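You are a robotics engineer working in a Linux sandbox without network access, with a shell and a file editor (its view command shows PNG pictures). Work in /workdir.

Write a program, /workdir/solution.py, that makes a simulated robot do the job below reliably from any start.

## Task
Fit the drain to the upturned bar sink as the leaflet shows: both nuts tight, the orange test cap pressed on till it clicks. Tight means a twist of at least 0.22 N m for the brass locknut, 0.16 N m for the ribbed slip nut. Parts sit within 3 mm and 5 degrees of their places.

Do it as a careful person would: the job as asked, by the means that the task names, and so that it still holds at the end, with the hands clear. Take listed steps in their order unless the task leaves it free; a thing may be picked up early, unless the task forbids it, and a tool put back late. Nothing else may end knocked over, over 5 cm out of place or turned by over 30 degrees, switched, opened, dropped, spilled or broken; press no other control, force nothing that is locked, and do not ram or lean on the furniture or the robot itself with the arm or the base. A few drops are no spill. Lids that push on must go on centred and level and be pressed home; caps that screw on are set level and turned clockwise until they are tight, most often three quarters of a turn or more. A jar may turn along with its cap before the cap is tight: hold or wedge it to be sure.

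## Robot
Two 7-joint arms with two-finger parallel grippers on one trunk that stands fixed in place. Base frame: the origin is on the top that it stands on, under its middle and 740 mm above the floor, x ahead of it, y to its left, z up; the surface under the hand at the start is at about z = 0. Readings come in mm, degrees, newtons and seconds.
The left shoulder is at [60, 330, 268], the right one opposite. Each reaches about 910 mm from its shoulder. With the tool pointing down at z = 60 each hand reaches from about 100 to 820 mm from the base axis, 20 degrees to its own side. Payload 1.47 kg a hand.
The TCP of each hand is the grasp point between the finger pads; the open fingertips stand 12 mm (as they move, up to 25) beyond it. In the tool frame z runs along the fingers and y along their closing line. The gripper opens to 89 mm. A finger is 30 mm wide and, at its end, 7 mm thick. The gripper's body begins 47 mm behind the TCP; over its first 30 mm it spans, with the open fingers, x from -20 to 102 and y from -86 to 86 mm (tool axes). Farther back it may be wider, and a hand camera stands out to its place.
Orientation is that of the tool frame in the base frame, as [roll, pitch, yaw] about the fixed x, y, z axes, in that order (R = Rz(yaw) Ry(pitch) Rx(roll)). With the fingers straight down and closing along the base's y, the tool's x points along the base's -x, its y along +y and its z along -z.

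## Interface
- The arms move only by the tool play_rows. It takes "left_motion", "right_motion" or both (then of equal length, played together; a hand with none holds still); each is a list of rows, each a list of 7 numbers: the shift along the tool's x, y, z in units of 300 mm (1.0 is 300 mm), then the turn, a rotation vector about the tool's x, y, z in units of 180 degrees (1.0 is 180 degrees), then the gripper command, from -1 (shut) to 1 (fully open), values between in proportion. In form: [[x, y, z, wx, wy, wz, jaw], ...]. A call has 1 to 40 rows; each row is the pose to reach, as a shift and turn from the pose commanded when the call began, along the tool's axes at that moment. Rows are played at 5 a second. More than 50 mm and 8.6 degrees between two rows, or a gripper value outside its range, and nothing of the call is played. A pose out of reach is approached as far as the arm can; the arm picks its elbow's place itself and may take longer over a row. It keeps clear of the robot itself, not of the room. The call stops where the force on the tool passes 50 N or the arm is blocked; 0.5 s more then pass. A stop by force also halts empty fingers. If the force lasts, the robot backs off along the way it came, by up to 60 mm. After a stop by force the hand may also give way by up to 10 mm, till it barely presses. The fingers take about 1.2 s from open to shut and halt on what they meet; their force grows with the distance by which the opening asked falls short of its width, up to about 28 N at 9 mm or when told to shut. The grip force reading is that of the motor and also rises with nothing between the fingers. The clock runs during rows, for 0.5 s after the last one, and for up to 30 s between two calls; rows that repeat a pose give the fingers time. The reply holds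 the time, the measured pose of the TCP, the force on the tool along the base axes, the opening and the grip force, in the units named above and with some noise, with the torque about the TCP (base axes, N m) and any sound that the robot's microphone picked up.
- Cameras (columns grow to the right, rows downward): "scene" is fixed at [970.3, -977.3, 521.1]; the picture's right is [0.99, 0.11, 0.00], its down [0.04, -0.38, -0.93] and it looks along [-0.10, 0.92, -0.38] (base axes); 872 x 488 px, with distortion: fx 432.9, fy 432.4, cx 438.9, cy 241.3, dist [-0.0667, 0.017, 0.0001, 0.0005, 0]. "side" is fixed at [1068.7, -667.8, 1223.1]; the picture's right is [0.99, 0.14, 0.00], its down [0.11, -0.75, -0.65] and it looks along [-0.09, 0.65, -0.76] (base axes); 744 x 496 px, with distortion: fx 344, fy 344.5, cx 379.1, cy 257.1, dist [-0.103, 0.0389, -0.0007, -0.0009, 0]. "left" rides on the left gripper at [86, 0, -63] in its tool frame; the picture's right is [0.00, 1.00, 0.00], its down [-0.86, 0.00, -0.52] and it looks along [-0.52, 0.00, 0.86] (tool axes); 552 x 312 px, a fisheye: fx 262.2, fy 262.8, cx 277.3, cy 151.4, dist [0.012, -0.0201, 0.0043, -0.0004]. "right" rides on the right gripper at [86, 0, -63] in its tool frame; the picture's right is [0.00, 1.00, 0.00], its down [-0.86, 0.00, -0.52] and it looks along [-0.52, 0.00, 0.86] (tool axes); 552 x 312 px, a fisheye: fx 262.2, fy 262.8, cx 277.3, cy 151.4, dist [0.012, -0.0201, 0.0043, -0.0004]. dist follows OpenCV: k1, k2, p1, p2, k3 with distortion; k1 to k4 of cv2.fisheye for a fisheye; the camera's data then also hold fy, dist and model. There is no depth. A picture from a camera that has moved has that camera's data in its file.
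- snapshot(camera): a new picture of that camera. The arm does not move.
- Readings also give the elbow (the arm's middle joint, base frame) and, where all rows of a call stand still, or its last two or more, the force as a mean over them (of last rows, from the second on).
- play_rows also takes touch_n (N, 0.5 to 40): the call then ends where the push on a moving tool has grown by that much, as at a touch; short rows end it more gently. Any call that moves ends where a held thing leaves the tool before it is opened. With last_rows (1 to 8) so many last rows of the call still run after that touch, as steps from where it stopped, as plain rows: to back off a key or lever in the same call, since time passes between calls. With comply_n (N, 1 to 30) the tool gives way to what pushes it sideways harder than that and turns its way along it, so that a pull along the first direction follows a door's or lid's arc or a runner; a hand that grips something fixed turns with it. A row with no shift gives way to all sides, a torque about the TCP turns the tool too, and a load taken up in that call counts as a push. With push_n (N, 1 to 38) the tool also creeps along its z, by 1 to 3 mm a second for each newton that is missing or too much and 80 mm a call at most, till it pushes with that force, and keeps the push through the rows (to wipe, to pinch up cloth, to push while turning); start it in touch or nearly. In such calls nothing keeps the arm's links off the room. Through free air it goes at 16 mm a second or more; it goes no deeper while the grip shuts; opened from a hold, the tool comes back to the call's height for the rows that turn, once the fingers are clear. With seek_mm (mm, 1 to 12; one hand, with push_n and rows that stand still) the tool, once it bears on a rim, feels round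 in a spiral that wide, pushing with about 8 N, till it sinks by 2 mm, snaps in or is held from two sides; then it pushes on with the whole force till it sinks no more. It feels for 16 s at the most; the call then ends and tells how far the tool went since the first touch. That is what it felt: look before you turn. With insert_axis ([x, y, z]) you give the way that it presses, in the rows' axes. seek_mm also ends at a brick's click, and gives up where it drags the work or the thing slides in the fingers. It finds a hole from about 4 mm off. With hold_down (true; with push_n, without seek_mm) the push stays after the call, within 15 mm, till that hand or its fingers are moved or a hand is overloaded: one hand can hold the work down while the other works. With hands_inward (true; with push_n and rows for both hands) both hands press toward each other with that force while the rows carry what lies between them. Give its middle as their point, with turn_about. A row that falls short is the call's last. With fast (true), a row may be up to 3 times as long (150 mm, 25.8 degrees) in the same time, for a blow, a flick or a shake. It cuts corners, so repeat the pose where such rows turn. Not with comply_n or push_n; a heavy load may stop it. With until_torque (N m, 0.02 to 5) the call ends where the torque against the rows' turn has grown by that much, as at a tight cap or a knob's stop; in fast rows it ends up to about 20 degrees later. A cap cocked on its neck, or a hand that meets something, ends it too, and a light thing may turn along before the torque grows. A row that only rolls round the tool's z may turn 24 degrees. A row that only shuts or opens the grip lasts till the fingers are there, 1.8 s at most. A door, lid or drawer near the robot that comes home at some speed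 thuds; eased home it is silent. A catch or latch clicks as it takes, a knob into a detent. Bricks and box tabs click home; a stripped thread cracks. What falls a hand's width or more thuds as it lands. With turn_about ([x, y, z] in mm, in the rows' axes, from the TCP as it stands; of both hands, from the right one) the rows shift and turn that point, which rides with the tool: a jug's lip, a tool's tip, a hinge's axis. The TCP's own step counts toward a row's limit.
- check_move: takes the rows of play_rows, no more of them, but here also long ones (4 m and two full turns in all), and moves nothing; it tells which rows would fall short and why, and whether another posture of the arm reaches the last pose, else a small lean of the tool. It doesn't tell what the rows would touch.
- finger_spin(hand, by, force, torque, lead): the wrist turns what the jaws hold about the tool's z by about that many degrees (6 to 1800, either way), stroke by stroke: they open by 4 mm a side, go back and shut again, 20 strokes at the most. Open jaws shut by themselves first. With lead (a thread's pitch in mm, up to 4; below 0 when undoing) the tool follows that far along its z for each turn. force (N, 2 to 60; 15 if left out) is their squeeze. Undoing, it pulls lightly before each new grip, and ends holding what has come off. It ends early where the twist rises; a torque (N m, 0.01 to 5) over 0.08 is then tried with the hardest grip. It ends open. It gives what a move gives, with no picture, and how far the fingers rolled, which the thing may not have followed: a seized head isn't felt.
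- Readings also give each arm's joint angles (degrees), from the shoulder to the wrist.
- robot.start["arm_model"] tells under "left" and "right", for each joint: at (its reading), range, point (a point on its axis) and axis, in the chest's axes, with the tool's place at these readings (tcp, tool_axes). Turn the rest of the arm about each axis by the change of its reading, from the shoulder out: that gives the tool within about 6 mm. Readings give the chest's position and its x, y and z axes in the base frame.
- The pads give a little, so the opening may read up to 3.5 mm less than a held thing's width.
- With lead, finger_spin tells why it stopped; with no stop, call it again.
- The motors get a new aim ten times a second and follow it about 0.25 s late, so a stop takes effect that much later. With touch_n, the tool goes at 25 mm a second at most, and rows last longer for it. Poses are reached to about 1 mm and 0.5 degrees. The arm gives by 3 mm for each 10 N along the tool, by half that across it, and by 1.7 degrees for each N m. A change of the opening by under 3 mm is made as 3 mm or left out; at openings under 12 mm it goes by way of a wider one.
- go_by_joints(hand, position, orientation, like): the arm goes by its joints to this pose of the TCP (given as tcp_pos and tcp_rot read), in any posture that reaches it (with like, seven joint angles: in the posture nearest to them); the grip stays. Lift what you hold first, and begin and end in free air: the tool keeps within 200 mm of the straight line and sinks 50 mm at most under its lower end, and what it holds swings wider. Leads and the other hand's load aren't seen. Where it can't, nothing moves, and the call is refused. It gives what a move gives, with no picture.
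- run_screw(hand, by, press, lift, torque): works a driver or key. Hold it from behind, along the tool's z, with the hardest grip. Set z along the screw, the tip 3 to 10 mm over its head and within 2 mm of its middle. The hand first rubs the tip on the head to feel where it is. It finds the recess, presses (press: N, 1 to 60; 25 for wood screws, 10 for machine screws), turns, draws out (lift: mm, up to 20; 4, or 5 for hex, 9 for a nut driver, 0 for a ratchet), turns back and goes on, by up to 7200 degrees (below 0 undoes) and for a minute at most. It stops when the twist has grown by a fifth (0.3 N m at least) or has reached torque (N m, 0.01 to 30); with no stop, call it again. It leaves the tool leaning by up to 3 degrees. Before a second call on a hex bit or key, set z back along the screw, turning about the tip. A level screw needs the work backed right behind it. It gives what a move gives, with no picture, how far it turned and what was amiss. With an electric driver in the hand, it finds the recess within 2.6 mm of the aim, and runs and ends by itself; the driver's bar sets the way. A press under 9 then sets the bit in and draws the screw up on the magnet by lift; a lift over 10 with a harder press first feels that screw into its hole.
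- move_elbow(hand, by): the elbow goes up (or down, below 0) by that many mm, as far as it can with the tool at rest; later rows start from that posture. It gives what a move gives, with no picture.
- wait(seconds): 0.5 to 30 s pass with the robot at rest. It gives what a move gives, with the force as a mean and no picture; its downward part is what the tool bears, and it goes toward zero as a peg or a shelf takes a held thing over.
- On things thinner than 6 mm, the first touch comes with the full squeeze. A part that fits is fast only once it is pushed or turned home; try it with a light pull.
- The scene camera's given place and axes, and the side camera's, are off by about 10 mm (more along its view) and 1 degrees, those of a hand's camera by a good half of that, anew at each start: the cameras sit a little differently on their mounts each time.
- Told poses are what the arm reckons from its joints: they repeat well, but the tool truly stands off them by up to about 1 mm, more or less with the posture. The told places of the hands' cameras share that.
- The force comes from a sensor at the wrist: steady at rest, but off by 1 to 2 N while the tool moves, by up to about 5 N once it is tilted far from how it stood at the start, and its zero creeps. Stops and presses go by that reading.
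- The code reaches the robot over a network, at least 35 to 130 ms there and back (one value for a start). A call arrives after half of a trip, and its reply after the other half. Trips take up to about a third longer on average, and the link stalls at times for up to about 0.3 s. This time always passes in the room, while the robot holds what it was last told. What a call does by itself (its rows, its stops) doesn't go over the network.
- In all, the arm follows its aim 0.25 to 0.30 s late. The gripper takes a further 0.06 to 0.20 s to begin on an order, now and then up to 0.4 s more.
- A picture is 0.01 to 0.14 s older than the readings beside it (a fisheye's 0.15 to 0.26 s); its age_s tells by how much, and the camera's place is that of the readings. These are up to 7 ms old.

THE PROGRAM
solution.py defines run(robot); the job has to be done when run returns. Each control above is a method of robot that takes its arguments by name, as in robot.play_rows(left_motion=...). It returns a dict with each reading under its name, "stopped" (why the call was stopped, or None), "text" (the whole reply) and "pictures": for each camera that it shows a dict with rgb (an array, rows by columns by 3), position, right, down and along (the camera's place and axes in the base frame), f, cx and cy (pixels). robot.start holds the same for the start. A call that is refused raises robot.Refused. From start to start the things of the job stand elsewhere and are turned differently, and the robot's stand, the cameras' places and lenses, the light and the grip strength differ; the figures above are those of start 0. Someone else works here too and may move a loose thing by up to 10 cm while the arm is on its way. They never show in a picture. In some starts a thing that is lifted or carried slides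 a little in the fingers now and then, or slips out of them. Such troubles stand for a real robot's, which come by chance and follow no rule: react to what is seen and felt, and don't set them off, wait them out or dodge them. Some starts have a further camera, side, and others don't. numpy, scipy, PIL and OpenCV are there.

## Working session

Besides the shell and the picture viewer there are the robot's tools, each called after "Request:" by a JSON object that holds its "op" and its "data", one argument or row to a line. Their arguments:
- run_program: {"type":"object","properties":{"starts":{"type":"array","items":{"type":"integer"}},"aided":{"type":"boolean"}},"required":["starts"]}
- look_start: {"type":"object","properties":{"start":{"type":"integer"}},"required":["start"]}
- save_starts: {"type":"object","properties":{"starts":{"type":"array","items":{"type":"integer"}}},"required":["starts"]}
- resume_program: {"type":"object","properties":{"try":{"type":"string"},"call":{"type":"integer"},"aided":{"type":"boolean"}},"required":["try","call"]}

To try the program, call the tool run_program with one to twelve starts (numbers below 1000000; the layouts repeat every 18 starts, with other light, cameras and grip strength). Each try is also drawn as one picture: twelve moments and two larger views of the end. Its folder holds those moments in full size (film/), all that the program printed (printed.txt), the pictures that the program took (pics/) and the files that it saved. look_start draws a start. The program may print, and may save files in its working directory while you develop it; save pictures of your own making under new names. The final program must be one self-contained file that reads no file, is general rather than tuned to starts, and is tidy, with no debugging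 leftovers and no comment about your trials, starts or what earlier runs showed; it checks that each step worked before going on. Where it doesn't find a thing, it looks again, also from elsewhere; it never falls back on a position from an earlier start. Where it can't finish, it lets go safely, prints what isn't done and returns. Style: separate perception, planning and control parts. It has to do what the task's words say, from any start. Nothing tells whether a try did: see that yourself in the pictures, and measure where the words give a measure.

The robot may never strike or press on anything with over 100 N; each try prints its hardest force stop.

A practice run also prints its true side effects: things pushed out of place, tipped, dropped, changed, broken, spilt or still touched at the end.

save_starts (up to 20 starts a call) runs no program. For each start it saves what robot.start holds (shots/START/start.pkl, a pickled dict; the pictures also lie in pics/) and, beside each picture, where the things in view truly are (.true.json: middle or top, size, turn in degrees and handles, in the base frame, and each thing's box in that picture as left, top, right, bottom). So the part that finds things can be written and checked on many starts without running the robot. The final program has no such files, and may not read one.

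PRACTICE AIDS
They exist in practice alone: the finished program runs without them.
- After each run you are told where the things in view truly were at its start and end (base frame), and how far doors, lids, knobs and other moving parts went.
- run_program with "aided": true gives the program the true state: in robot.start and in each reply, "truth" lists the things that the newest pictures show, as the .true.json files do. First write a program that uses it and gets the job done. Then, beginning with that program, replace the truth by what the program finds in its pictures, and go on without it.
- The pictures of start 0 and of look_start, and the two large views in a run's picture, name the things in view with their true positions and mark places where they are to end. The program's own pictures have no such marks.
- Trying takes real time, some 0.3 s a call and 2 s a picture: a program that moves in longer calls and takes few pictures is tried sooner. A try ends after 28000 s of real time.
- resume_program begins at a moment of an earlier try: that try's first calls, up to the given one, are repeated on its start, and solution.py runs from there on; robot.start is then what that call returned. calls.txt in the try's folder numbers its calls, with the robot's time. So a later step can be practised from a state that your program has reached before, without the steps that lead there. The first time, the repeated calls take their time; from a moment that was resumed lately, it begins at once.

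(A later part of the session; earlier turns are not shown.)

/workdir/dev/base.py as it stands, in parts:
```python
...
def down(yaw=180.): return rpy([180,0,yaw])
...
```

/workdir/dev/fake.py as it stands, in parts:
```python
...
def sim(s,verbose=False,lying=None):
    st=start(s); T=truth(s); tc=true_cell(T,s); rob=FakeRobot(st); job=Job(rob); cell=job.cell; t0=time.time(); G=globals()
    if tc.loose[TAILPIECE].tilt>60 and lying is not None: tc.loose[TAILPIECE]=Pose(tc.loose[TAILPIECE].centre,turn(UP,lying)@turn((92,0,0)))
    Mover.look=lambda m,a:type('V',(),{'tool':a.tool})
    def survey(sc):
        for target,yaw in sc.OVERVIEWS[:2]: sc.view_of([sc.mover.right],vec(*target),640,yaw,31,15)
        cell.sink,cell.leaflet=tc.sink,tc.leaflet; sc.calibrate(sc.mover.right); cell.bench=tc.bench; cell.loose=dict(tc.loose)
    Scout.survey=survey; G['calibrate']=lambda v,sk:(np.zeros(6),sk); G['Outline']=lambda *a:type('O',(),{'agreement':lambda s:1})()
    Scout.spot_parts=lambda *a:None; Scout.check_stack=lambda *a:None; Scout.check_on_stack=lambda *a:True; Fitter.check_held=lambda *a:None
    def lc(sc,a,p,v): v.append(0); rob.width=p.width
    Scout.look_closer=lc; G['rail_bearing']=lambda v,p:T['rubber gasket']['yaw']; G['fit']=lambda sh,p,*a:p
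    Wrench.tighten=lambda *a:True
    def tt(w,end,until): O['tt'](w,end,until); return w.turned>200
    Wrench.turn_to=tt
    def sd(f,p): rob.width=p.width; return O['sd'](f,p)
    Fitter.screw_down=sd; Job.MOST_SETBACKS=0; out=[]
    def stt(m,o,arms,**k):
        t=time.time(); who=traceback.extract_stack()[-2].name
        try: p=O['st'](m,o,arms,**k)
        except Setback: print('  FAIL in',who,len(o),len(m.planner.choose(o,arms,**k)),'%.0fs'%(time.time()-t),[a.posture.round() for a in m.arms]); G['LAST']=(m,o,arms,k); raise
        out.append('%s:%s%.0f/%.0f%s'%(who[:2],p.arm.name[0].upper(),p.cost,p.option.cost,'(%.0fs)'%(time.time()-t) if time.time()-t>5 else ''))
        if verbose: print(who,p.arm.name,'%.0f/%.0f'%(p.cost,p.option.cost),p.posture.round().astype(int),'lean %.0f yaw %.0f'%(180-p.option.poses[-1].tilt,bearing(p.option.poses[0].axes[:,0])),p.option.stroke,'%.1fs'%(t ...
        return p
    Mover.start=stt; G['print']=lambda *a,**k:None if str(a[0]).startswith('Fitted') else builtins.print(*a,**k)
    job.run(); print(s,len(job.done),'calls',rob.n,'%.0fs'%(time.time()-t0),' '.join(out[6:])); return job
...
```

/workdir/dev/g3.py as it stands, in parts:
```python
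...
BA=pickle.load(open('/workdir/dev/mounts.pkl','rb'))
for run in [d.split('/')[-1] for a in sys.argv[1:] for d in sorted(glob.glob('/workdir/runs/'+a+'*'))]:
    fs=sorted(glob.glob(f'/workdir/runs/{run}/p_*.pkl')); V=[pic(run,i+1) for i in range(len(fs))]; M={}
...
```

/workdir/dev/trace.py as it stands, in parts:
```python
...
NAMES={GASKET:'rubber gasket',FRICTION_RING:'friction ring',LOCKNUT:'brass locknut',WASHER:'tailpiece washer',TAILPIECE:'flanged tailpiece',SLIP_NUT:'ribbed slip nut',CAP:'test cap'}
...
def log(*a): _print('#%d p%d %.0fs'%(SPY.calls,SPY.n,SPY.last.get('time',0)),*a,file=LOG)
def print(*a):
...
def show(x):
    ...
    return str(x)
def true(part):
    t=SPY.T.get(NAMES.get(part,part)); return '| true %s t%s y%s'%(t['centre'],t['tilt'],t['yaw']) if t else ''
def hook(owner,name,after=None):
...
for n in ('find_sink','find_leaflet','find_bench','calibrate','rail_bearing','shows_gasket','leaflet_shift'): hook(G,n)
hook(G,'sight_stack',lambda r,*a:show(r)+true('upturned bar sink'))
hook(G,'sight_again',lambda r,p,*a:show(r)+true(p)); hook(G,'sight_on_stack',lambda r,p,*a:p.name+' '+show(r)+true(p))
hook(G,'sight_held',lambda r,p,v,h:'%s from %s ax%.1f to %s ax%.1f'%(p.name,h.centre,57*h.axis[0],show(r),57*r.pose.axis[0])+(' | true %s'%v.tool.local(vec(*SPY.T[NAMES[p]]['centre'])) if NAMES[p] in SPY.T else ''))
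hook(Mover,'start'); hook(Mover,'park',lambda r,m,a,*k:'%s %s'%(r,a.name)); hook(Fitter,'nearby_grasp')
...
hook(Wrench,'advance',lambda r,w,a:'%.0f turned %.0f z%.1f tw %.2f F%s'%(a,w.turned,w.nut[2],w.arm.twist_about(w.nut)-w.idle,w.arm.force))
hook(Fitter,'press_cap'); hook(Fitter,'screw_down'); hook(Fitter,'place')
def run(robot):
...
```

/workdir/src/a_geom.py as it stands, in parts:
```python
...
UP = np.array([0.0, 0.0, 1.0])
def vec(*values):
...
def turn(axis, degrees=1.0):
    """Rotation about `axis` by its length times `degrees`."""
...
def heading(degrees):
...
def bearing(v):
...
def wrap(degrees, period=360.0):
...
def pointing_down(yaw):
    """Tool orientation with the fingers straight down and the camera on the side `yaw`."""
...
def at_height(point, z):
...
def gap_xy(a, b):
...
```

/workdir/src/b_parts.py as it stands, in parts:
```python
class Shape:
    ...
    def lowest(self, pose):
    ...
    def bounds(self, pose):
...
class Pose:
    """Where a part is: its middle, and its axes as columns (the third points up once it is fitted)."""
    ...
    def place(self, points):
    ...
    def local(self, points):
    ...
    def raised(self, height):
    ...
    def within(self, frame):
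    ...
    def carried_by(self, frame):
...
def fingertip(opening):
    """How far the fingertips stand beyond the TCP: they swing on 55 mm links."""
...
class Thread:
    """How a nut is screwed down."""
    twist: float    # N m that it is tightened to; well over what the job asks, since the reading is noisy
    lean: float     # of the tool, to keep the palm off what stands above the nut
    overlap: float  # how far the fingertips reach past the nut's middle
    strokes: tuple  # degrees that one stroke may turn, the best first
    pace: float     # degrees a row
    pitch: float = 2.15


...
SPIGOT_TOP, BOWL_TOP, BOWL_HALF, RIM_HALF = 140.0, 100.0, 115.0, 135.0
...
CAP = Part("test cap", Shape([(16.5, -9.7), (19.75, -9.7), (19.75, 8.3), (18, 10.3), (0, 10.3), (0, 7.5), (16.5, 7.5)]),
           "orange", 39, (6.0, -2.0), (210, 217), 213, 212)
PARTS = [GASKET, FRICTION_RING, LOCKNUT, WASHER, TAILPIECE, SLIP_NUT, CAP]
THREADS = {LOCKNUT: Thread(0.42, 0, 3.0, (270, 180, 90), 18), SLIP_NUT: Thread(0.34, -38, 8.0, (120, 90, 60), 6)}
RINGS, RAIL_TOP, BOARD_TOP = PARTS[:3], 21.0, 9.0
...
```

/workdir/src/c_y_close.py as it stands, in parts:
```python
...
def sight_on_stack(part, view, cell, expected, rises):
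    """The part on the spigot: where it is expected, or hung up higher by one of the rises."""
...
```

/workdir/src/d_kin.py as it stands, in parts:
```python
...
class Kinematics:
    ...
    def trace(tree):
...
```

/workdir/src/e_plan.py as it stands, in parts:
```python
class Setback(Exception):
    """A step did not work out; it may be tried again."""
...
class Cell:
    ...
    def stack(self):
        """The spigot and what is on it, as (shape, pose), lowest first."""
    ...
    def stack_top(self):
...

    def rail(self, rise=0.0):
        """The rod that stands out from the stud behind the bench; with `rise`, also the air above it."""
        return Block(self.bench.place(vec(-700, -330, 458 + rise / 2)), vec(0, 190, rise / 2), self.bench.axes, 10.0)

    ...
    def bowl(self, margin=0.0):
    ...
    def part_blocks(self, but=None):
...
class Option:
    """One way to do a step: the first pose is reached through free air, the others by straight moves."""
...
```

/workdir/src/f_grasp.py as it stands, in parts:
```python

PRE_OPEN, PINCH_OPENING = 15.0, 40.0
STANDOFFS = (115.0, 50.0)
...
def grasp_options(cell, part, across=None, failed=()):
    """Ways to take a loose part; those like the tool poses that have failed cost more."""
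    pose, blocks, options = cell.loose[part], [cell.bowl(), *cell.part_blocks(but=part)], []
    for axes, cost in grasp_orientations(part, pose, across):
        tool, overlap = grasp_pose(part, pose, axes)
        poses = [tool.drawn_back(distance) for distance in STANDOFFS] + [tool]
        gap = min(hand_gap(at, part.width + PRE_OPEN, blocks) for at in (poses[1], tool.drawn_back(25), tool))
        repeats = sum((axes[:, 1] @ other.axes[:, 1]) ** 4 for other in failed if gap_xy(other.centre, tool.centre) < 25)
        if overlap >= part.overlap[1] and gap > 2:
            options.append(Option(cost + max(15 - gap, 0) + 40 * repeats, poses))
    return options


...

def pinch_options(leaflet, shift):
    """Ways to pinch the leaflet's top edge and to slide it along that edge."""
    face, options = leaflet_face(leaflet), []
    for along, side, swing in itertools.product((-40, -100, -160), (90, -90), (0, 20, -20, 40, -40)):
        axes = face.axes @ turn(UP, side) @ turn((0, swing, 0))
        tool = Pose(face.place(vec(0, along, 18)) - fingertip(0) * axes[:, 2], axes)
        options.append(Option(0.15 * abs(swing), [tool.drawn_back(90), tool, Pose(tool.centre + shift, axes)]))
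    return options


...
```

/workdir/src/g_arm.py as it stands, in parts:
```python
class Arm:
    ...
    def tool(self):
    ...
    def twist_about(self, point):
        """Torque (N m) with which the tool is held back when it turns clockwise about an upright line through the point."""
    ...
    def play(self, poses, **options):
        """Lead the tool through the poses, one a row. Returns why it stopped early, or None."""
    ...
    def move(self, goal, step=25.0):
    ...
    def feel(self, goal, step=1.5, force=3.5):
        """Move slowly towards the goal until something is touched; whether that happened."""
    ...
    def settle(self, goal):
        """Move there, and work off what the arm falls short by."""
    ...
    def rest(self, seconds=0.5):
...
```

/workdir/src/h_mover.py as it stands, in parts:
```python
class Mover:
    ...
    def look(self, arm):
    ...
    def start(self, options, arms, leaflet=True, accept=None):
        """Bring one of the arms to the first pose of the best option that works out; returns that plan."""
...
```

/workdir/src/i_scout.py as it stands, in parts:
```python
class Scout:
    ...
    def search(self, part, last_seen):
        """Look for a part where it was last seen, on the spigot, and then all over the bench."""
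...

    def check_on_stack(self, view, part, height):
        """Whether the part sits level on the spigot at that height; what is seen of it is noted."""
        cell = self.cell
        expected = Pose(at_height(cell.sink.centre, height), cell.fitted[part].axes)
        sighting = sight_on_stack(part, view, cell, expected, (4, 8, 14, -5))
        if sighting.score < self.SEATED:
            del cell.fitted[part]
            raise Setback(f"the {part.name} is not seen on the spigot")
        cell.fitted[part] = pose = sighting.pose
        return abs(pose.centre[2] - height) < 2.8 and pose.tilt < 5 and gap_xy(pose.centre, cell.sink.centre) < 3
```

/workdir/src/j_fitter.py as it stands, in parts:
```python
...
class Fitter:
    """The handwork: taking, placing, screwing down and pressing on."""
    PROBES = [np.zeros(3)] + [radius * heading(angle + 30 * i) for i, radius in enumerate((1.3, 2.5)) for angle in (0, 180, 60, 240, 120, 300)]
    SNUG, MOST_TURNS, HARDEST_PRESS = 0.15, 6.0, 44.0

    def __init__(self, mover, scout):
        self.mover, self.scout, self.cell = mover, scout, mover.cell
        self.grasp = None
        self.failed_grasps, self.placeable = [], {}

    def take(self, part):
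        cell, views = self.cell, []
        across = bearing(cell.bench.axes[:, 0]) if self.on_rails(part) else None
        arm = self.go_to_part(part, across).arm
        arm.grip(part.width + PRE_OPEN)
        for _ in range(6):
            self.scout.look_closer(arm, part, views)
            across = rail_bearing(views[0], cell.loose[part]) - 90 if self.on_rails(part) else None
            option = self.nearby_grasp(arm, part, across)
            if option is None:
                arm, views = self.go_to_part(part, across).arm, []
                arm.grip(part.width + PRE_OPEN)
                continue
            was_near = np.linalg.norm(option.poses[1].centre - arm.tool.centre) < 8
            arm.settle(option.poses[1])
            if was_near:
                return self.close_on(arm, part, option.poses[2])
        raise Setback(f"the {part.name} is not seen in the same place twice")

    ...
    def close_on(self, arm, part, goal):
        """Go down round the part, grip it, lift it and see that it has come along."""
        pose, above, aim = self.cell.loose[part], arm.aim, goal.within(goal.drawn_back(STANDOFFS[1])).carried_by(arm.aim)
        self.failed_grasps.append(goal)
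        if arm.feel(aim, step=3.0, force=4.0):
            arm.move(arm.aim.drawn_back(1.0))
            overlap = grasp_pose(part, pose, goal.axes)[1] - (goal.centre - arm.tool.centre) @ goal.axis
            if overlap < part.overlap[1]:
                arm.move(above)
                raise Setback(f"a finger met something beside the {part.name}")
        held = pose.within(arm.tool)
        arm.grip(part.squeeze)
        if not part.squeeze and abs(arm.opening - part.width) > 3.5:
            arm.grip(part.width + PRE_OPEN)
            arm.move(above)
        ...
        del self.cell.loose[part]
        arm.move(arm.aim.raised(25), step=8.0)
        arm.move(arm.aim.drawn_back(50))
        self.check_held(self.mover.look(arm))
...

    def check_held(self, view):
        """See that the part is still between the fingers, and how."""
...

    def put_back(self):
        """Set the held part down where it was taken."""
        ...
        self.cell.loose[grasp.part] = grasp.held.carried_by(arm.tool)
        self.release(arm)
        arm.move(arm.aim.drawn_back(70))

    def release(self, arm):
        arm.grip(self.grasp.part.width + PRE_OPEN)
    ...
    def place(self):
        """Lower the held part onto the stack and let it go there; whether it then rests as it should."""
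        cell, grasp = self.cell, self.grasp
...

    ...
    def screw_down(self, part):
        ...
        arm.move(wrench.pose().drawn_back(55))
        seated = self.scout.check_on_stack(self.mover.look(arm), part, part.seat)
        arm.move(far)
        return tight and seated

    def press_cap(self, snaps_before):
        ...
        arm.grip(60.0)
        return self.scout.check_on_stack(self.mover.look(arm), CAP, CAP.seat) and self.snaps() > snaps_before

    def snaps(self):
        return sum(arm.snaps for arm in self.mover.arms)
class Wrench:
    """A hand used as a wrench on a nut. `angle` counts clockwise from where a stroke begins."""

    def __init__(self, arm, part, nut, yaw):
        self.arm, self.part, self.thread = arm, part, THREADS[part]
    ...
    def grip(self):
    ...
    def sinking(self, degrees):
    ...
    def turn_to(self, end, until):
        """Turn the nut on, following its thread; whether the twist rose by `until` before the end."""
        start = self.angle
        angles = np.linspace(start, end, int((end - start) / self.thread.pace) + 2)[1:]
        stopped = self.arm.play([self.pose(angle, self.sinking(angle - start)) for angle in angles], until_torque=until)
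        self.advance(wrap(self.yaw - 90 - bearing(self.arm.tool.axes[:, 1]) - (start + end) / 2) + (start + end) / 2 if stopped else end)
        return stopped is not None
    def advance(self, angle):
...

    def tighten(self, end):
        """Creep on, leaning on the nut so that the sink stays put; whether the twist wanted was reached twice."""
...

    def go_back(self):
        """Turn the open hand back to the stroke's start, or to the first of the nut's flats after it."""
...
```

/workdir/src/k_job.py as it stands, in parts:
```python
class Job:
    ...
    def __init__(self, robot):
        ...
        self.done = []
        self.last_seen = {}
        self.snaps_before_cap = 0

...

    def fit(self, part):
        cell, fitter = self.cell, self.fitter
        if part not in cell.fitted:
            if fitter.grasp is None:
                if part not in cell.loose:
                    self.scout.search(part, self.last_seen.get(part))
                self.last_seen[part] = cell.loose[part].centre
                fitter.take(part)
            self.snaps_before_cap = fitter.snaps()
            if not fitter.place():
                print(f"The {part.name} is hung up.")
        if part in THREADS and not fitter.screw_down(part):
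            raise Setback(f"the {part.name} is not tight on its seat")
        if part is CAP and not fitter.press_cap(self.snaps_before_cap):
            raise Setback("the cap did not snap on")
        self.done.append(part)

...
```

```bash
cd /workdir; python - <<'E'
def sub(f,*pairs):
    s=open(f).read()
    for a,b in zip(pairs[::2],pairs[1::2]):
        assert s.count(a)==1,(f,a,s.count(a)); s=s.replace(a,b)
    open(f,'w').write(s)
open('dev/ed.py','w').write('''def sub(f,*pairs):
    f='/workdir/'+f; s=open(f).read()
    for a,b in zip(pairs[::2],pairs[1::2]):
        assert s.count(a)==1,(f,a,s.count(a)); s=s.replace(a,b)
    open(f,'w').write(s)
def cut(f,a,b,new):
    f='/workdir/'+f; s=open(f).read(); assert s.count(a)==1,(a,s.count(a)); i=s.index(a); j=s.index(b,i+1) if b else len(s); open(f,'w').write(s[:i]+new+s[j:])
''')
exec(open('dev/ed.py').read())
sub('src/b_parts.py',
'''    twist: float    # N m that it is tightened to; well over what the job asks, since the reading is noisy
''','''    twist: float    # N m that it is tightened to; well over what the job asks, since the reading is noisy
    enough: float   # N m that will do where the fingers slip or the sink turns along before that
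''',
"Thread(0.42, 0, 3.0","Thread(0.42, 0.3, 0, 3.0","Thread(0.34, -38","Thread(0.34, 0.25, -38")
sub('src/e_plan.py',
'''    def rail(self, rise=0.0):''','''    def rests_well(self, part):
        """Whether the part lies level round the spigot, no higher than it does when let go there."""
        pose = self.fitted[part]
        return part.seat - 2.8 < pose.centre[2] < part.rest + 2.8 and pose.tilt < 6 and gap_xy(pose.centre, self.sink.centre) < 3

    def is_seated(self, part):
        return self.rests_well(part) and self.fitted[part].centre[2] < part.seat + 2.8

    def rail(self, rise=0.0):''')
sub('src/f_grasp.py',
'''def pinch_options(''','''def tamp_options(cell, part):
    """Fingertips astride the spigot, one over the high side of a ring that is hung up: above it, near it, and down."""
    pose, tip, options = cell.fitted[part], fingertip(TAMP_OPENING), []
    for askew in range(0, 360, 30):
        axes = pointing_down(bearing(pose.axis) + 90 + askew)
        heights = (SPIGOT_TOP + 45, SPIGOT_TOP + 5, part.rest + part.shape.high - 1)
        options.append(Option(0.4 * abs(wrap(askew, 180)), [Pose(at_height(cell.sink.centre, z + tip), axes) for z in heights]))
    return options


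def pinch_options(''',
"PRE_OPEN, PINCH_OPENING = 15.0, 40.0","PRE_OPEN, PINCH_OPENING, TAMP_OPENING = 15.0, 40.0, 50.0",
'''    pose, blocks, options = cell.loose[part], [cell.bowl(), *cell.part_blocks(but=part)], []
''','''    pose, blocks, options = cell.loose[part], [cell.bowl(), *cell.part_blocks(but=part)], []
    if gap_xy(pose.centre, cell.sink.centre) > 12:
        blocks += [shape.bounds(at) for shape, at in cell.stack()]
''')
cut('src/i_scout.py','    def check_on_stack(',None,'''    def check_on_stack(self, view, part, height):
        """Note how the part sits on the spigot, where it is expected at that height."""
        cell = self.cell
        expected = Pose(at_height(cell.sink.centre, height), turn(UP, bearing(cell.fitted[part].axes[:, 0])))
        sighting = sight_on_stack(part, view, cell, expected, (4, 8, 14, -5))
        if sighting.score < self.SEATED:
            del cell.fitted[part]
            raise Setback(f"the {part.name} is not seen on the spigot")
        cell.fitted[part] = sighting.pose
''')
sub('src/j_fitter.py',
'''    PROBES = [np.zeros(3)] + [radius * heading(angle + 30 * i) for i, radius in enumerate((1.3, 2.5)) for angle in (0, 180, 60, 240, 120, 300)]
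''','''    PROBES = [np.zeros(3)] + [radius * heading(angle + turned) for radius, turned in ((1.25, 0), (2.15, 30), (2.6, 0))
                              for angle in (0, 180, 60, 240, 120, 300)]
''',
'''        self.failed_grasps, self.placeable = [], {}
''','''        self.failed_grasps, self.placeable, self.last_seen = [], {}, {}
''',
'''        cell, views = self.cell, []
        across''','''        cell, views = self.cell, []
        self.last_seen[part] = cell.loose[part].centre
        across''',
'''        arm.move(arm.aim.raised(25), step=8.0)
''','''        on_stack = gap_xy(pose.centre, self.cell.sink.centre) < 12
        arm.move(arm.aim.raised(max(25, on_stack * (self.cell.stack_top() + 10 - part.shape.lowest(pose)))), step=8.0)
''',
'''    def put_back(self):''','''    def still_holds(self):
        """After a setback: whether a part is in the hand. One that has gone is looked for below the hand first."""
        if self.grasp:
            part, arm = self.grasp.part, self.grasp.arm
            try:
                self.check_held(self.mover.look(arm))
            except Setback as setback:
                print(f"Setback: {setback}.")
                self.last_seen[part] = arm.tool.centre
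        return self.grasp is not None

    def put_back(self):''',
'''"""Lower the held part onto the stack and let it go there; whether it then rests as it should."""''','''"""Lower the held part onto the stack, let it go there and see how it rests."""''',
'''        self.release(arm)
        arm.move(arm.aim.raised(max(cell.stack_top() + 75 - arm.aim.centre[2], 40)))
        return self.scout.check_on_stack(self.mover.look(arm), part, part.rest)
''','''        self.last_seen[part] = cell.sink.centre
        self.release(arm)
        arm.move(arm.aim.raised(max(cell.stack_top() + 75 - arm.aim.centre[2], 40)))
        self.scout.check_on_stack(self.mover.look(arm), part, part.rest)

    def tamp(self, part):
        """Push a ring that is hung up on the spigot down with the fingertips."""
        plan = self.mover.start(tamp_options(self.cell, part), self.mover.arms)
        arm, (above, near, down) = plan.arm, plan.option.poses
        arm.grip(TAMP_OPENING)
        arm.settle(near)
        arm.feel(down.within(near).carried_by(arm.aim), step=2.5, force=8.0)
        arm.move(above)
        arm.grip(part.width + PRE_OPEN)
        self.scout.check_on_stack(self.mover.look(arm), part, part.rest)
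''',
'''        seated = self.scout.check_on_stack(self.mover.look(arm), part, part.seat)
        arm.move(far)
        return tight and seated
''','''        self.scout.check_on_stack(self.mover.look(arm), part, part.seat)
        arm.move(far)
        return tight and self.cell.is_seated(part)
''',
'''        return self.scout.check_on_stack(self.mover.look(arm), CAP, CAP.seat) and self.snaps() > snaps_before
''','''        self.scout.check_on_stack(self.mover.look(arm), CAP, CAP.seat)
        return self.cell.is_seated(CAP) and self.snaps() > snaps_before
''',
'''        start = self.angle
        angles = np.linspace(start, end, int((end - start) / self.thread.pace) + 2)[1:]
''','''        start = self.angle
        nearly_home = self.nut[2] - self.sinking(end - start) < self.part.seat + 1.5
        angles = np.linspace(start, end, int((end - start) / (self.LAST_PACE if nearly_home else self.thread.pace)) + 2)[1:]
''',
'''`angle` counts clockwise from where a stroke begins."""
''','''`angle` counts clockwise from where a stroke begins."""
    LAST_PACE, CREEP = 6.0, 2.0
''')
cut('src/j_fitter.py','    def tighten(self, end):','    def go_back(','''    def twist(self):
        return self.arm.twist_about(self.nut) - self.idle

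    def tighten(self, end):
        """Creep on, leaning on the nut so that the sink stays put; whether the twist wanted was reached and kept."""
        firm_steps = 0
        while self.angle < end - self.CREEP:
            self.arm.play([self.pose(self.angle + self.CREEP, 2.5)])
            self.advance(self.angle + self.CREEP)
            twist = self.twist()
            if twist > self.thread.enough:
                self.arm.rest()
                twist = min(twist, self.twist())
            firm_steps += twist > self.thread.enough
            if twist > self.thread.twist or firm_steps == 4:
                return True
        return False

''')
sub('src/k_job.py',"        self.last_seen = {}\n","")
cut('src/k_job.py','    def fit(self, part):','        if part in THREADS and','''    def fit(self, part):
        cell, fitter = self.cell, self.fitter
        if part not in cell.fitted:
            if not fitter.still_holds():
                if part not in cell.loose:
                    self.scout.search(part, fitter.last_seen.get(part))
                fitter.take(part)
            self.snaps_before_cap = fitter.snaps()
            fitter.place()
        if part in RINGS and not cell.rests_well(part):
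            fitter.tamp(part)
        if not cell.rests_well(part):
            if part not in RINGS:
                cell.loose[part] = cell.fitted.pop(part)
            raise Setback(f"the {part.name} is hung up")
''')
sub('dev/trace.py',
"def true(part):\n    t=SPY.T.get(NAMES.get(part,part)); return '| true %s t%s y%s'%(t['centre'],t['tilt'],t['yaw']) if t else ''",
"def true(part,r=None):\n    t=SPY.T.get(NAMES.get(part,part)); return '| err %s t%s y%s'%(r.pose.centre-vec(*t['centre'])-(70*UP if 'sink' in t['name'] else 0),t['tilt'],t['yaw']) if t else ''",
"true('upturned bar sink')","true('upturned bar sink',r)","show(r)+true(p)); hook","p.name+' '+show(r)+true(p,r)); hook","show(r)+true(p))","show(r)+true(p,r))",
"' | true %s'%v.tool.local(vec(*SPY.T[NAMES[p]]['centre']))","' | err %s t%s'%(r.pose.centre-v.tool.local(vec(*SPY.T[NAMES[p]]['centre'])),SPY.T[NAMES[p]]['tilt'])",
"hook(Fitter,'place')","hook(Fitter,'tamp'); hook(Fitter,'lower'); hook(Wrench,'twist'); hook(Wrench,'tighten')",
"                if ex:\n","                if r.get('stopped') and 'touch_n' not in k and 'until_torque' not in k: log('   stopped',name,r['stopped'])\n                if ex:\n")
E
cat > dev/sum.py <<'E'
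# compact summary of logs: sum.py 026 [027 ...]
import sys,glob,re,os
for d in [d for a in sys.argv[1:] for d in sorted(glob.glob('/workdir/runs/'+a+'*'))]:
    print('==',os.path.basename(d)); probes=0; tw=[]; notes=[]; low={}
    for l in open(d+'/log.txt'):
        l=l.strip(); w=l.split(); head=' '.join(w[:2]); k=w[3]
        if k=='start': probes=0
        if k=='feel': probes+=1
        if k=='lower' and (probes>1 or w[4]!='True'): notes.append('%s:probes%d'%(w[1],probes))
        if k=='tamp': notes.append(w[1]+':tamp')
        if k=='twist': tw.append(w[4])
        if k=='advance': turned=w[6]
        if k=='tighten': notes.append('T%s(%s)%s'%(turned,' '.join(x.replace('0.','.') for x in tw[-7:]),'' if w[4]=='True' else 'no')); tw=[]
        if k in('text','stopped','REFUSED') and 'snap' not in l or k=='>>' and 'Fitted' not in l: print('  ',l[:220])
        m=re.search(r's=([\d.]+)',l)
        if m: low[k]=min(low.get(k,9),float(m[1]))
        m=re.search(r'err \[([^\]]*)\]',l)
        if m:
            e=[float(x) for x in m[1].split()]
            if max(abs(e[0]),abs(e[1]))>1.9 or abs(e[2])>2.2: print('  ',re.sub(r' +',' ',l)[:170])
        m=re.search(r'\[(\d+)s\]',l)
        if m and int(m[1])>12: notes.append('%s:%s cpu%s'%(w[1],k,m[1]))
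    print('  ',' '.join(notes),'| min',' '.join('%s %.2f'%(k[6:],v) for k,v in low.items()),'| end',' '.join(w[:3]))
E
sed -i 's/Scout.check_on_stack=lambda \*a:True/Scout.check_on_stack=lambda sc,v,p,h:cell.fitted.__setitem__(p,Pose(at_height(cell.sink.centre,h)))/' dev/fake.py; python dev/fake.py 0 && dev/mk.sh dev/trace.py
```

```text
0 7 calls 243 25s pi:R5/0 vi:L23/6 vi:L10/0 vi:L6/0 vi:L11/0 go:R8/0 pl:R7/0 go:R2/0 pl:R2/0 go:R9/7 pl:R2/0 sc:R1/0 go:L10/0 pl:L9/0 go:L22/11 pl:L2/0 go:L3/0 pl:L12/0 sc:L4/0 go:L29/22 pl:L3/0 pr:R2/0
```

Request:
{"op": "run_program", "data": {
  "starts": [19,20,25,28],
  "aided": true
}}

```text
start 19: the program ran to its end; ended at 418 s after 277 calls; force stops 0; side effects: none; picture: runs/026_start19/film.png
truly, at the start (base frame, mm): upturned bar sink middle [479.0, 4.0, 70.0], turned -168.0 degrees; rubber gasket middle [583.0, -278.0, 23.0], turned 88.0 degrees; friction ring middle [500.0, -344.0, 22.0], turned 88.0 degrees; tailpiece washer middle [584.0, 227.0, 8.0], turned -32.0 degrees; flanged tailpiece middle [318.0, 363.0, 17.0], turned 88.0 degrees; brass locknut middle [423.0, -271.0, 27.0], turned 88.0 degrees; ribbed slip nut middle [610.0, 446.0, 9.0], turned 179.0 degrees; test cap middle [543.0, 315.0, 19.0], turned 102.0 degrees; leaflet middle [190.0, 51.0, 133.0], turned 88.0 degrees; pipe board middle [466.0, 308.0, 15.0], turned 96.0 degrees
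truly, at the end (base frame, mm): upturned bar sink middle [479.0, 5.0, 70.0], turned -169.0 degrees; rubber gasket middle [479.0, 3.0, 102.0], turned 56.0 degrees; friction ring middle [478.0, 5.0, 105.0], turned 59.0 degrees; tailpiece washer middle [479.0, 5.0, 141.0], turned -62.0 degrees; flanged tailpiece middle [318.0, 363.0, 17.0], turned 88.0 degrees; brass locknut middle [479.0, 5.0, 111.0], turned 37.0 degrees; ribbed slip nut middle [610.0, 446.0, 9.0], turned 179.0 degrees; test cap middle [543.0, 315.0, 19.0], turned 102.0 degrees; ring board middle [501.0, -309.0, 11.0], turned 88.0 degrees; pipe board middle [466.0, 308.0, 15.0], turned 96.0 degrees
#273 Setback: no safe way there was found.
#274 Setback: no safe way there was found.
#274 Setback: no safe way there was found.
#274 Setback: no safe way there was found.
#274 Setback: no safe way there was found.
#274 Setback: no safe way there was found.
#274 Setback: no safe way there was found.
#274 Setback: no safe way there was found.
#274 Stopped: no safe way there was found. Not done: tailpiece, slip nut, test cap.
done 4/7, 32 pictures, cpu 30s, wall 836s

start 20: the program crashed; ended at 530 s after 366 calls; force stops 0; side effects: none; picture: runs/026_start20/film.png
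truly, at the start (base frame, mm): upturned bar sink middle [493.0, 123.0, 70.0], turned -21.0 degrees; rubber gasket middle [604.0, -173.0, 23.0], turned 96.0 degrees; friction ring middle [532.0, -251.0, 22.0], turned 96.0 degrees; tailpiece washer middle [373.0, 339.0, 6.0], turned 138.0 degrees; flanged tailpiece middle [350.0, 439.0, 38.0], turned -62.0 degrees; brass locknut middle [445.0, -190.0, 27.0], turned 96.0 degrees; ribbed slip nut middle [554.0, 548.0, 9.0], turned 114.0 degrees; test cap middle [634.0, 412.0, 10.0], turned 178.0 degrees; leaflet middle [197.0, 28.0, 133.0], turned 90.0 degrees; pipe board middle [490.0, 410.0, 15.0], turned 90.0 degrees
truly, at the end (base frame, mm): upturned bar sink middle [492.0, 123.0, 70.0], turned -22.0 degrees; rubber gasket middle [493.0, 123.0, 102.0], turned 90.0 degrees; friction ring middle [492.0, 123.0, 105.0], turned 58.0 degrees; flanged tailpiece middle [492.0, 123.0, 180.0], turned -107.0 degrees; brass locknut middle [492.0, 123.0, 111.0], turned 78.0 degrees; ribbed slip nut middle [492.0, 123.0, 149.0], turned -6.0 degrees; test cap middle [634.0, 412.0, 10.0], turned 178.0 degrees; pipe board middle [490.0, 413.0, 15.0], turned 89.0 degrees; leaflet middle [196.0, 28.0, 133.0], turned 89.0 degrees; ring board middle [528.0, -216.0, 11.0], turned 96.0 degrees
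#248 Setback: a finger met something beside the tailpiece washer.
#358 Setback: the slip nut is hung up.
done 5/7, 45 pictures, cpu 46s, wall 1063s
Traceback (most recent call last):
  File "solution.py", line 2079, in run
    try: job.run()
         ~~~~~~~^^
  File "solution.py", line 1960, in run
    self.persist(lambda: self.fit(part))
    ~~~~~~~~~~~~^^^^^^^^^^^^^^^^^^^^^^^^
  File "solution.py", line 1969, in persist
    return step()
  File "solution.py", line 1960, in <lambda>
    self.persist(lambda: self.fit(part))
                         ~~~~~~~~^^^^^^
  File "solution.py", line 1983, in fit
    fitter.take(part)
    ~~~~~~~~~~~^^^^^^
  File "solution.py", line 1667, in take
    self.scout.look_closer(arm, part, views)
    ~~~~~~~~~~~~~~~~~~~~~~^^^^^^^^^^^^^^^^^^
  File "solution.py", line 2060, in g
    t=time.process_time(); r=f(*a,**k); t=time.process_time()-t
                             ~^^^^^^^^
  File "solution.py", line 1615, in look_closer
    sighting = sight_again(part, view, before)
  File "solution.py", line 2060, in g
    t=time.process_time(); r=f(*a,**k); t=time.process_time()-t
                             ~^^^^^^^^
  File "solution.py", line 745, in sight_again
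    fresh = sight_at(part, view, colours, view.project(shifted.centre), levels, expected.tilt > 40 and part is not TAILPIECE)
  File "solution.py", line 648, in sight_at
    return max((judge(shape, pose, view, colours) for pose in fitted), key=lambda sighting: sighting.score)
ValueError: max() iterable argument is empty

start 25: the program crashed; ended at 528 s after 385 calls; force stops 0; side effects: none; picture: runs/026_start25/film.png
truly, at the start (base frame, mm): upturned bar sink middle [516.0, 9.0, 70.0], turned 91.0 degrees; rubber gasket middle [569.0, -235.0, 23.0], turned 101.0 degrees; friction ring middle [504.0, -320.0, 22.0], turned 101.0 degrees; tailpiece washer middle [349.0, 229.0, 6.0], turned 169.0 degrees; flanged tailpiece middle [426.0, 484.0, 17.0], turned 168.0 degrees; brass locknut middle [412.0, -267.0, 27.0], turned 101.0 degrees; ribbed slip nut middle [606.0, 267.0, 13.0], turned 97.0 degrees; test cap middle [632.0, 356.0, 10.0], turned 92.0 degrees; leaflet middle [212.0, -58.0, 133.0], turned 84.0 degrees; pipe board middle [490.0, 360.0, 15.0], turned 90.0 degrees; ring board middle [497.0, -285.0, 11.0], turned 101.0 degrees
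truly, at the end (base frame, mm): upturned bar sink middle [516.0, 11.0, 70.0], turned 90.0 degrees; rubber gasket middle [516.0, 10.0, 102.0], turned 180.0 degrees; friction ring middle [516.0, 11.0, 105.0], turned 171.0 degrees; flanged tailpiece middle [516.0, 11.0, 180.0], turned 47.0 degrees; brass locknut middle [516.0, 11.0, 111.0], turned -165.0 degrees; ribbed slip nut middle [516.0, 11.0, 149.0], turned -16.0 degrees; test cap middle [632.0, 356.0, 10.0], turned 92.0 degrees; leaflet middle [212.0, -58.0, 133.0], turned 84.0 degrees; ring board middle [497.0, -285.0, 11.0], turned 101.0 degrees; pipe board middle [490.0, 360.0, 15.0], turned 90.0 degrees
truly, parts that move: teal box left front ear turns from 90 (shut) to 0 (open) degrees: 0 at the start, 0 to 0 on the way, 0 at the end; teal box front wall turns from 90 (shut) to 0 (open) degrees: 0 at the start, 0 to 0 on the way, 0 at the end; teal box right front ear turns from 90 (shut) to 0 (open) degrees: 0 at the start, 0 to 0 on the way, 0 at the end
#90 Setback: the rubber gasket is not seen on the spigot.
#377 Setback: the slip nut is hung up.
done 5/7, 50 pictures, cpu 41s, wall 1070s
Traceback (most recent call last):
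  File "solution.py", line 2079, in run
    try: job.run()
         ~~~~~~~^^
  File "solution.py", line 1960, in run
    self.persist(lambda: self.fit(part))
    ~~~~~~~~~~~~^^^^^^^^^^^^^^^^^^^^^^^^
  File "solution.py", line 1969, in persist
    return step()
  File "solution.py", line 1960, in <lambda>
    self.persist(lambda: self.fit(part))
                         ~~~~~~~~^^^^^^
  File "solution.py", line 1983, in fit
    fitter.take(part)
    ~~~~~~~~~~~^^^^^^
  File "solution.py", line 1667, in take
    self.scout.look_closer(arm, part, views)
    ~~~~~~~~~~~~~~~~~~~~~~^^^^^^^^^^^^^^^^^^
  File "solution.py", line 2060, in g
    t=time.process_time(); r=f(*a,**k); t=time.process_time()-t
                             ~^^^^^^^^
  File "solution.py", line 1615, in look_closer
    sighting = sight_again(part, view, before)
  File "solution.py", line 2060, in g
    t=time.process_time(); r=f(*a,**k); t=time.process_time()-t
                             ~^^^^^^^^
  File "solution.py", line 745, in sight_again
    fresh = sight_at(part, view, colours, view.project(shifted.centre), levels, expected.tilt > 40 and part is not TAILPIECE)
  File "solution.py", line 648, in sight_at
    return max((judge(shape, pose, view, colours) for pose in fitted), key=lambda sighting: sighting.score)
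ValueError: max() iterable argument is empty

start 28: the program crashed; ended at 586 s after 411 calls; force stops 0; side effects: none; picture: runs/026_start28/film.png
truly, at the start (base frame, mm): upturned bar sink middle [476.0, 30.0, 70.0], turned 104.0 degrees; rubber gasket middle [590.0, -233.0, 23.0], turned 103.0 degrees; friction ring middle [528.0, -319.0, 22.0], turned 103.0 degrees; tailpiece washer middle [376.0, 274.0, 6.0], turned 117.0 degrees; flanged tailpiece middle [419.0, 507.0, 18.0], turned 3.0 degrees; brass locknut middle [434.0, -269.0, 27.0], turned 103.0 degrees; ribbed slip nut middle [623.0, 234.0, 9.0], turned 1.0 degrees; test cap middle [554.0, 492.0, 10.0], turned -22.0 degrees; leaflet middle [170.0, -30.0, 133.0], turned 87.0 degrees; pipe board middle [490.0, 360.0, 15.0], turned 90.0 degrees; ring board middle [520.0, -285.0, 11.0], turned 103.0 degrees
truly, at the end (base frame, mm): upturned bar sink middle [476.0, 30.0, 70.0], turned 102.0 degrees; rubber gasket middle [476.0, 31.0, 102.0], turned 83.0 degrees; friction ring middle [476.0, 30.0, 105.0], turned 179.0 degrees; tailpiece washer middle [477.0, 30.0, 141.0], turned 106.0 degrees; flanged tailpiece middle [476.0, 30.0, 180.0], turned 49.0 degrees; brass locknut middle [476.0, 30.0, 111.0], turned -159.0 degrees; ribbed slip nut middle [476.0, 30.0, 149.0], turned -75.0 degrees; test cap middle [554.0, 492.0, 10.0], turned -22.0 degrees; leaflet middle [171.0, -30.0, 133.0], turned 87.0 degrees; pipe board middle [487.0, 362.0, 15.0], turned 89.0 degrees; ring board middle [520.0, -285.0, 11.0], turned 103.0 degrees
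#263 Setback: the fingers did not close on the tailpiece washer.
#306 Setback: the tailpiece is no longer where it was.
#403 Setback: the slip nut is hung up.
done 5/7, 47 pictures, cpu 46s, wall 1145s
Traceback (most recent call last):
  File "solution.py", line 2079, in run
    try: job.run()
         ~~~~~~~^^
  File "solution.py", line 1960, in run
    self.persist(lambda: self.fit(part))
    ~~~~~~~~~~~~^^^^^^^^^^^^^^^^^^^^^^^^
  File "solution.py", line 1969, in persist
    return step()
  File "solution.py", line 1960, in <lambda>
    self.persist(lambda: self.fit(part))
                         ~~~~~~~~^^^^^^
  File "solution.py", line 1983, in fit
    fitter.take(part)
    ~~~~~~~~~~~^^^^^^
  File "solution.py", line 1667, in take
    self.scout.look_closer(arm, part, views)
    ~~~~~~~~~~~~~~~~~~~~~~^^^^^^^^^^^^^^^^^^
  File "solution.py", line 2060, in g
    t=time.process_time(); r=f(*a,**k); t=time.process_time()-t
                             ~^^^^^^^^
  File "solution.py", line 1615, in look_closer
    sighting = sight_again(part, view, before)
  File "solution.py", line 2060, in g
    t=time.process_time(); r=f(*a,**k); t=time.process_time()-t
                             ~^^^^^^^^
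  File "solution.py", line 745, in sight_again
    fresh = sight_at(part, view, colours, view.project(shifted.centre), levels, expected.tilt > 40 and part is not TAILPIECE)
  File "solution.py", line 648, in sight_at
    return max((judge(shape, pose, view, colours) for pose in fitted), key=lambda sighting: sighting.score)
ValueError: max() iterable argument is empty
```

```bash
cd /workdir; python dev/sum.py 026; grep -h "slip nut" runs/026_*/log.txt | grep -v ">>" | cut -c1-170
```

```text
== 026_start19
   #273 p32 409s >> Setback: no safe way there was found.
   #274 p32 411s >> Setback: no safe way there was found.
   #274 p32 411s >> Setback: no safe way there was found.
   #274 p32 411s >> Setback: no safe way there was found.
   #274 p32 411s >> Setback: no safe way there was found.
   #274 p32 411s >> Setback: no safe way there was found.
   #274 p32 411s >> Setback: no safe way there was found.
   #274 p32 411s >> Setback: no safe way there was found.
   #274 p32 411s >> Stopped: no safe way there was found. Not done: tailpiece, slip nut, test cap.
   T1442(.60 .20 .66 .62) | min again 1.28 stack 0.63 on_stack 1.49 held 1.40 | end #277 p32 418s
== 026_start20
   #248 p29 368s >> Setback: a finger met something beside the tailpiece washer.
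   #288 p35 419s sight_again tailpiece [350. 437. 37.5] t0.0 y0 s=1.54| err [ 0. -2. -0.5] t0 y-62.0
   #358 p44 517s sight_on_stack slip nut [493.7 121.1 152.6] t1.0 y-120 s=1.55| err [ 1.7 -1.9 3.6] t0 y-6.0
   #358 p44 517s >> Setback: the slip nut is hung up.
   T1445(.10 .42 .37 .61 .57) | min again 1.20 stack 0.53 on_stack 1.47 held 0.96 | end #363 p44 526s
== 026_start25
   #90 p15 114s sight_on_stack rubber gasket [514.6 9.7 107.5] t12.8 y78 s=0.75| err [-54.4 244.7 84.5] t0 y101.0
   #90 p15 114s >> Setback: the rubber gasket is not seen on the spigot.
   #292 p39 404s sight_again tailpiece [426.8 482. 17.9] t92.8 y-4 s=1.44| err [ 0.8 -2. 0.9] t92 y168.0
   #320 p43 444s sight_held tailpiece from [-20.9 0.3 23.7] ax53.3 to [-22.5 0. 24.4] t111.9 y90 s=1.59 ax52.9 | err [0.4 0.2 3.1] t2
   #320 p43 444s sight_stack [516. 7.3 140. ] t0.0 y2 s=0.51| err [ 0. -3.7 0. ] t0 y90.0
   #337 p44 462s sight_on_stack tailpiece [515.3 6.7 181.5] t0.4 y150 s=1.34| err [-0.7 -3.3 1.5] t0 y47.0
   #363 p48 494s sight_stack [516.4 8.3 140. ] t0.0 y2 s=0.49| err [ 0.4 -2.7 0. ] t0 y90.0
   #377 p49 518s sight_on_stack slip nut [514.8 9.1 152.1] t0.9 y-120 s=1.55| err [-1.2 -1.9 3.1] t0 y-16.0
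   #377 p49 518s >> Setback: the slip nut is hung up.
   T1449(.23 .37 .13 .73 .39 .88 .74) p43:probes3 p48:probes2 | min again 1.26 stack 0.49 on_stack 0.75 held 1.41 | end #383 p49 527s
== 026_start28
   #263 p30 389s >> Setback: the fingers did not close on the tailpiece washer.
   #306 p36 441s sight_again tailpiece [413.9 475.6 39.7] t6.8 y-0 s=0.80| err [ -5.1 -31.4 21.7] t92 y3.0
   #306 p36 441s >> Setback: the tailpiece is no longer where it was.
   #403 p46 573s sight_on_stack slip nut [478.6 30.3 155. ] t1.2 y-75 s=1.60| err [2.6 0.3 6. ] t0 y-75.0
   #403 p46 573s >> Setback: the slip nut is hung up.
   p16:tamp T1443(.15 .29 .44 .57) p45:probes8 | min again 0.80 stack 0.54 on_stack 1.46 held 1.17 | end #408 p46 582s
#326 p40 469s sight_again slip nut [554.8 546.8   9.1] t0.0 y0 s=1.47| err [ 0.8 -1.2  0.1] t0 y114.0 
#332 p41 475s sight_again slip nut [554.6 548.1   9.1] t0.0 y0 s=1.35| err [0.6 0.1 0.1] t0 y114.0 
#341 p42 489s sight_held slip nut from [ 0.4 -0.  18.1] ax-12.0 to [ 0.7  0.3 18.9] t168.3 y90 s=1.64 ax-11.6 | err [0.2 0.3 0.7] t0 
#346 p43 495s sight_held slip nut from [ 0.7  0.3 18.9] ax-11.6 to [ 0.9  0.3 19.5] t168.4 y90 s=1.60 ax-11.5 | err [0.6 0.9 0.6] t0 
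#358 p44 517s sight_on_stack slip nut [493.7 121.1 152.6] t1.0 y-120 s=1.55| err [ 1.7 -1.9  3.6] t0 y-6.0 
#347 p45 473s sight_again slip nut [606.3 265.9  12.8] t9.4 y1 s=1.56| err [ 0.3 -1.1 -0.2] t11 y97.0 
#350 p46 476s sight_again slip nut [606.3 265.5  13.1] t10.1 y0 s=1.45| err [ 0.3 -1.5  0.1] t11 y97.0 
#358 p47 488s sight_held slip nut from [ 0.  0. 17.] ax-0.1 to [-0.8  0.1 17.6] t179.2 y-60 s=1.61 ax0.8 | err [ 1.   0.9 -0.1] t11 
#363 p48 494s sight_held slip nut from [-0.8  0.1 17.6] ax0.8 to [-1.9 -0.  18. ] t178.6 y-60 s=1.55 ax1.4 | err [-0.9 -0.6  0.4] t0 
#377 p49 518s sight_on_stack slip nut [514.8   9.1 152.1] t0.9 y-120 s=1.55| err [-1.2 -1.9  3.1] t0 y-16.0 
#349 p42 503s sight_again slip nut [623.7 234.    9.1] t0.0 y0 s=1.65| err [ 0.7 -0.   0.1] t0 y1.0 
#355 p43 509s sight_again slip nut [623.8 234.9   9.1] t0.0 y0 s=1.44| err [0.8 0.9 0.1] t0 y1.0 
#365 p44 523s sight_held slip nut from [ 0.3 -0.  17. ] ax-0.3 to [-0.3 -0.1 17.5] t179.5 y75 s=1.64 ax-0.5 | err [ 0.1 -0.1 -0.2] t0 
#371 p45 529s sight_held slip nut from [-0.3 -0.1 17.5] ax-0.5 to [ 0.  -0.1 17.7] t179.5 y75 s=1.51 ax-0.5 | err [ 0.3 -0.6 -0.4] t0 
#403 p46 573s sight_on_stack slip nut [478.6  30.3 155. ] t1.2 y-75 s=1.60| err [2.6 0.3 6. ] t0 y-75.0 
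```

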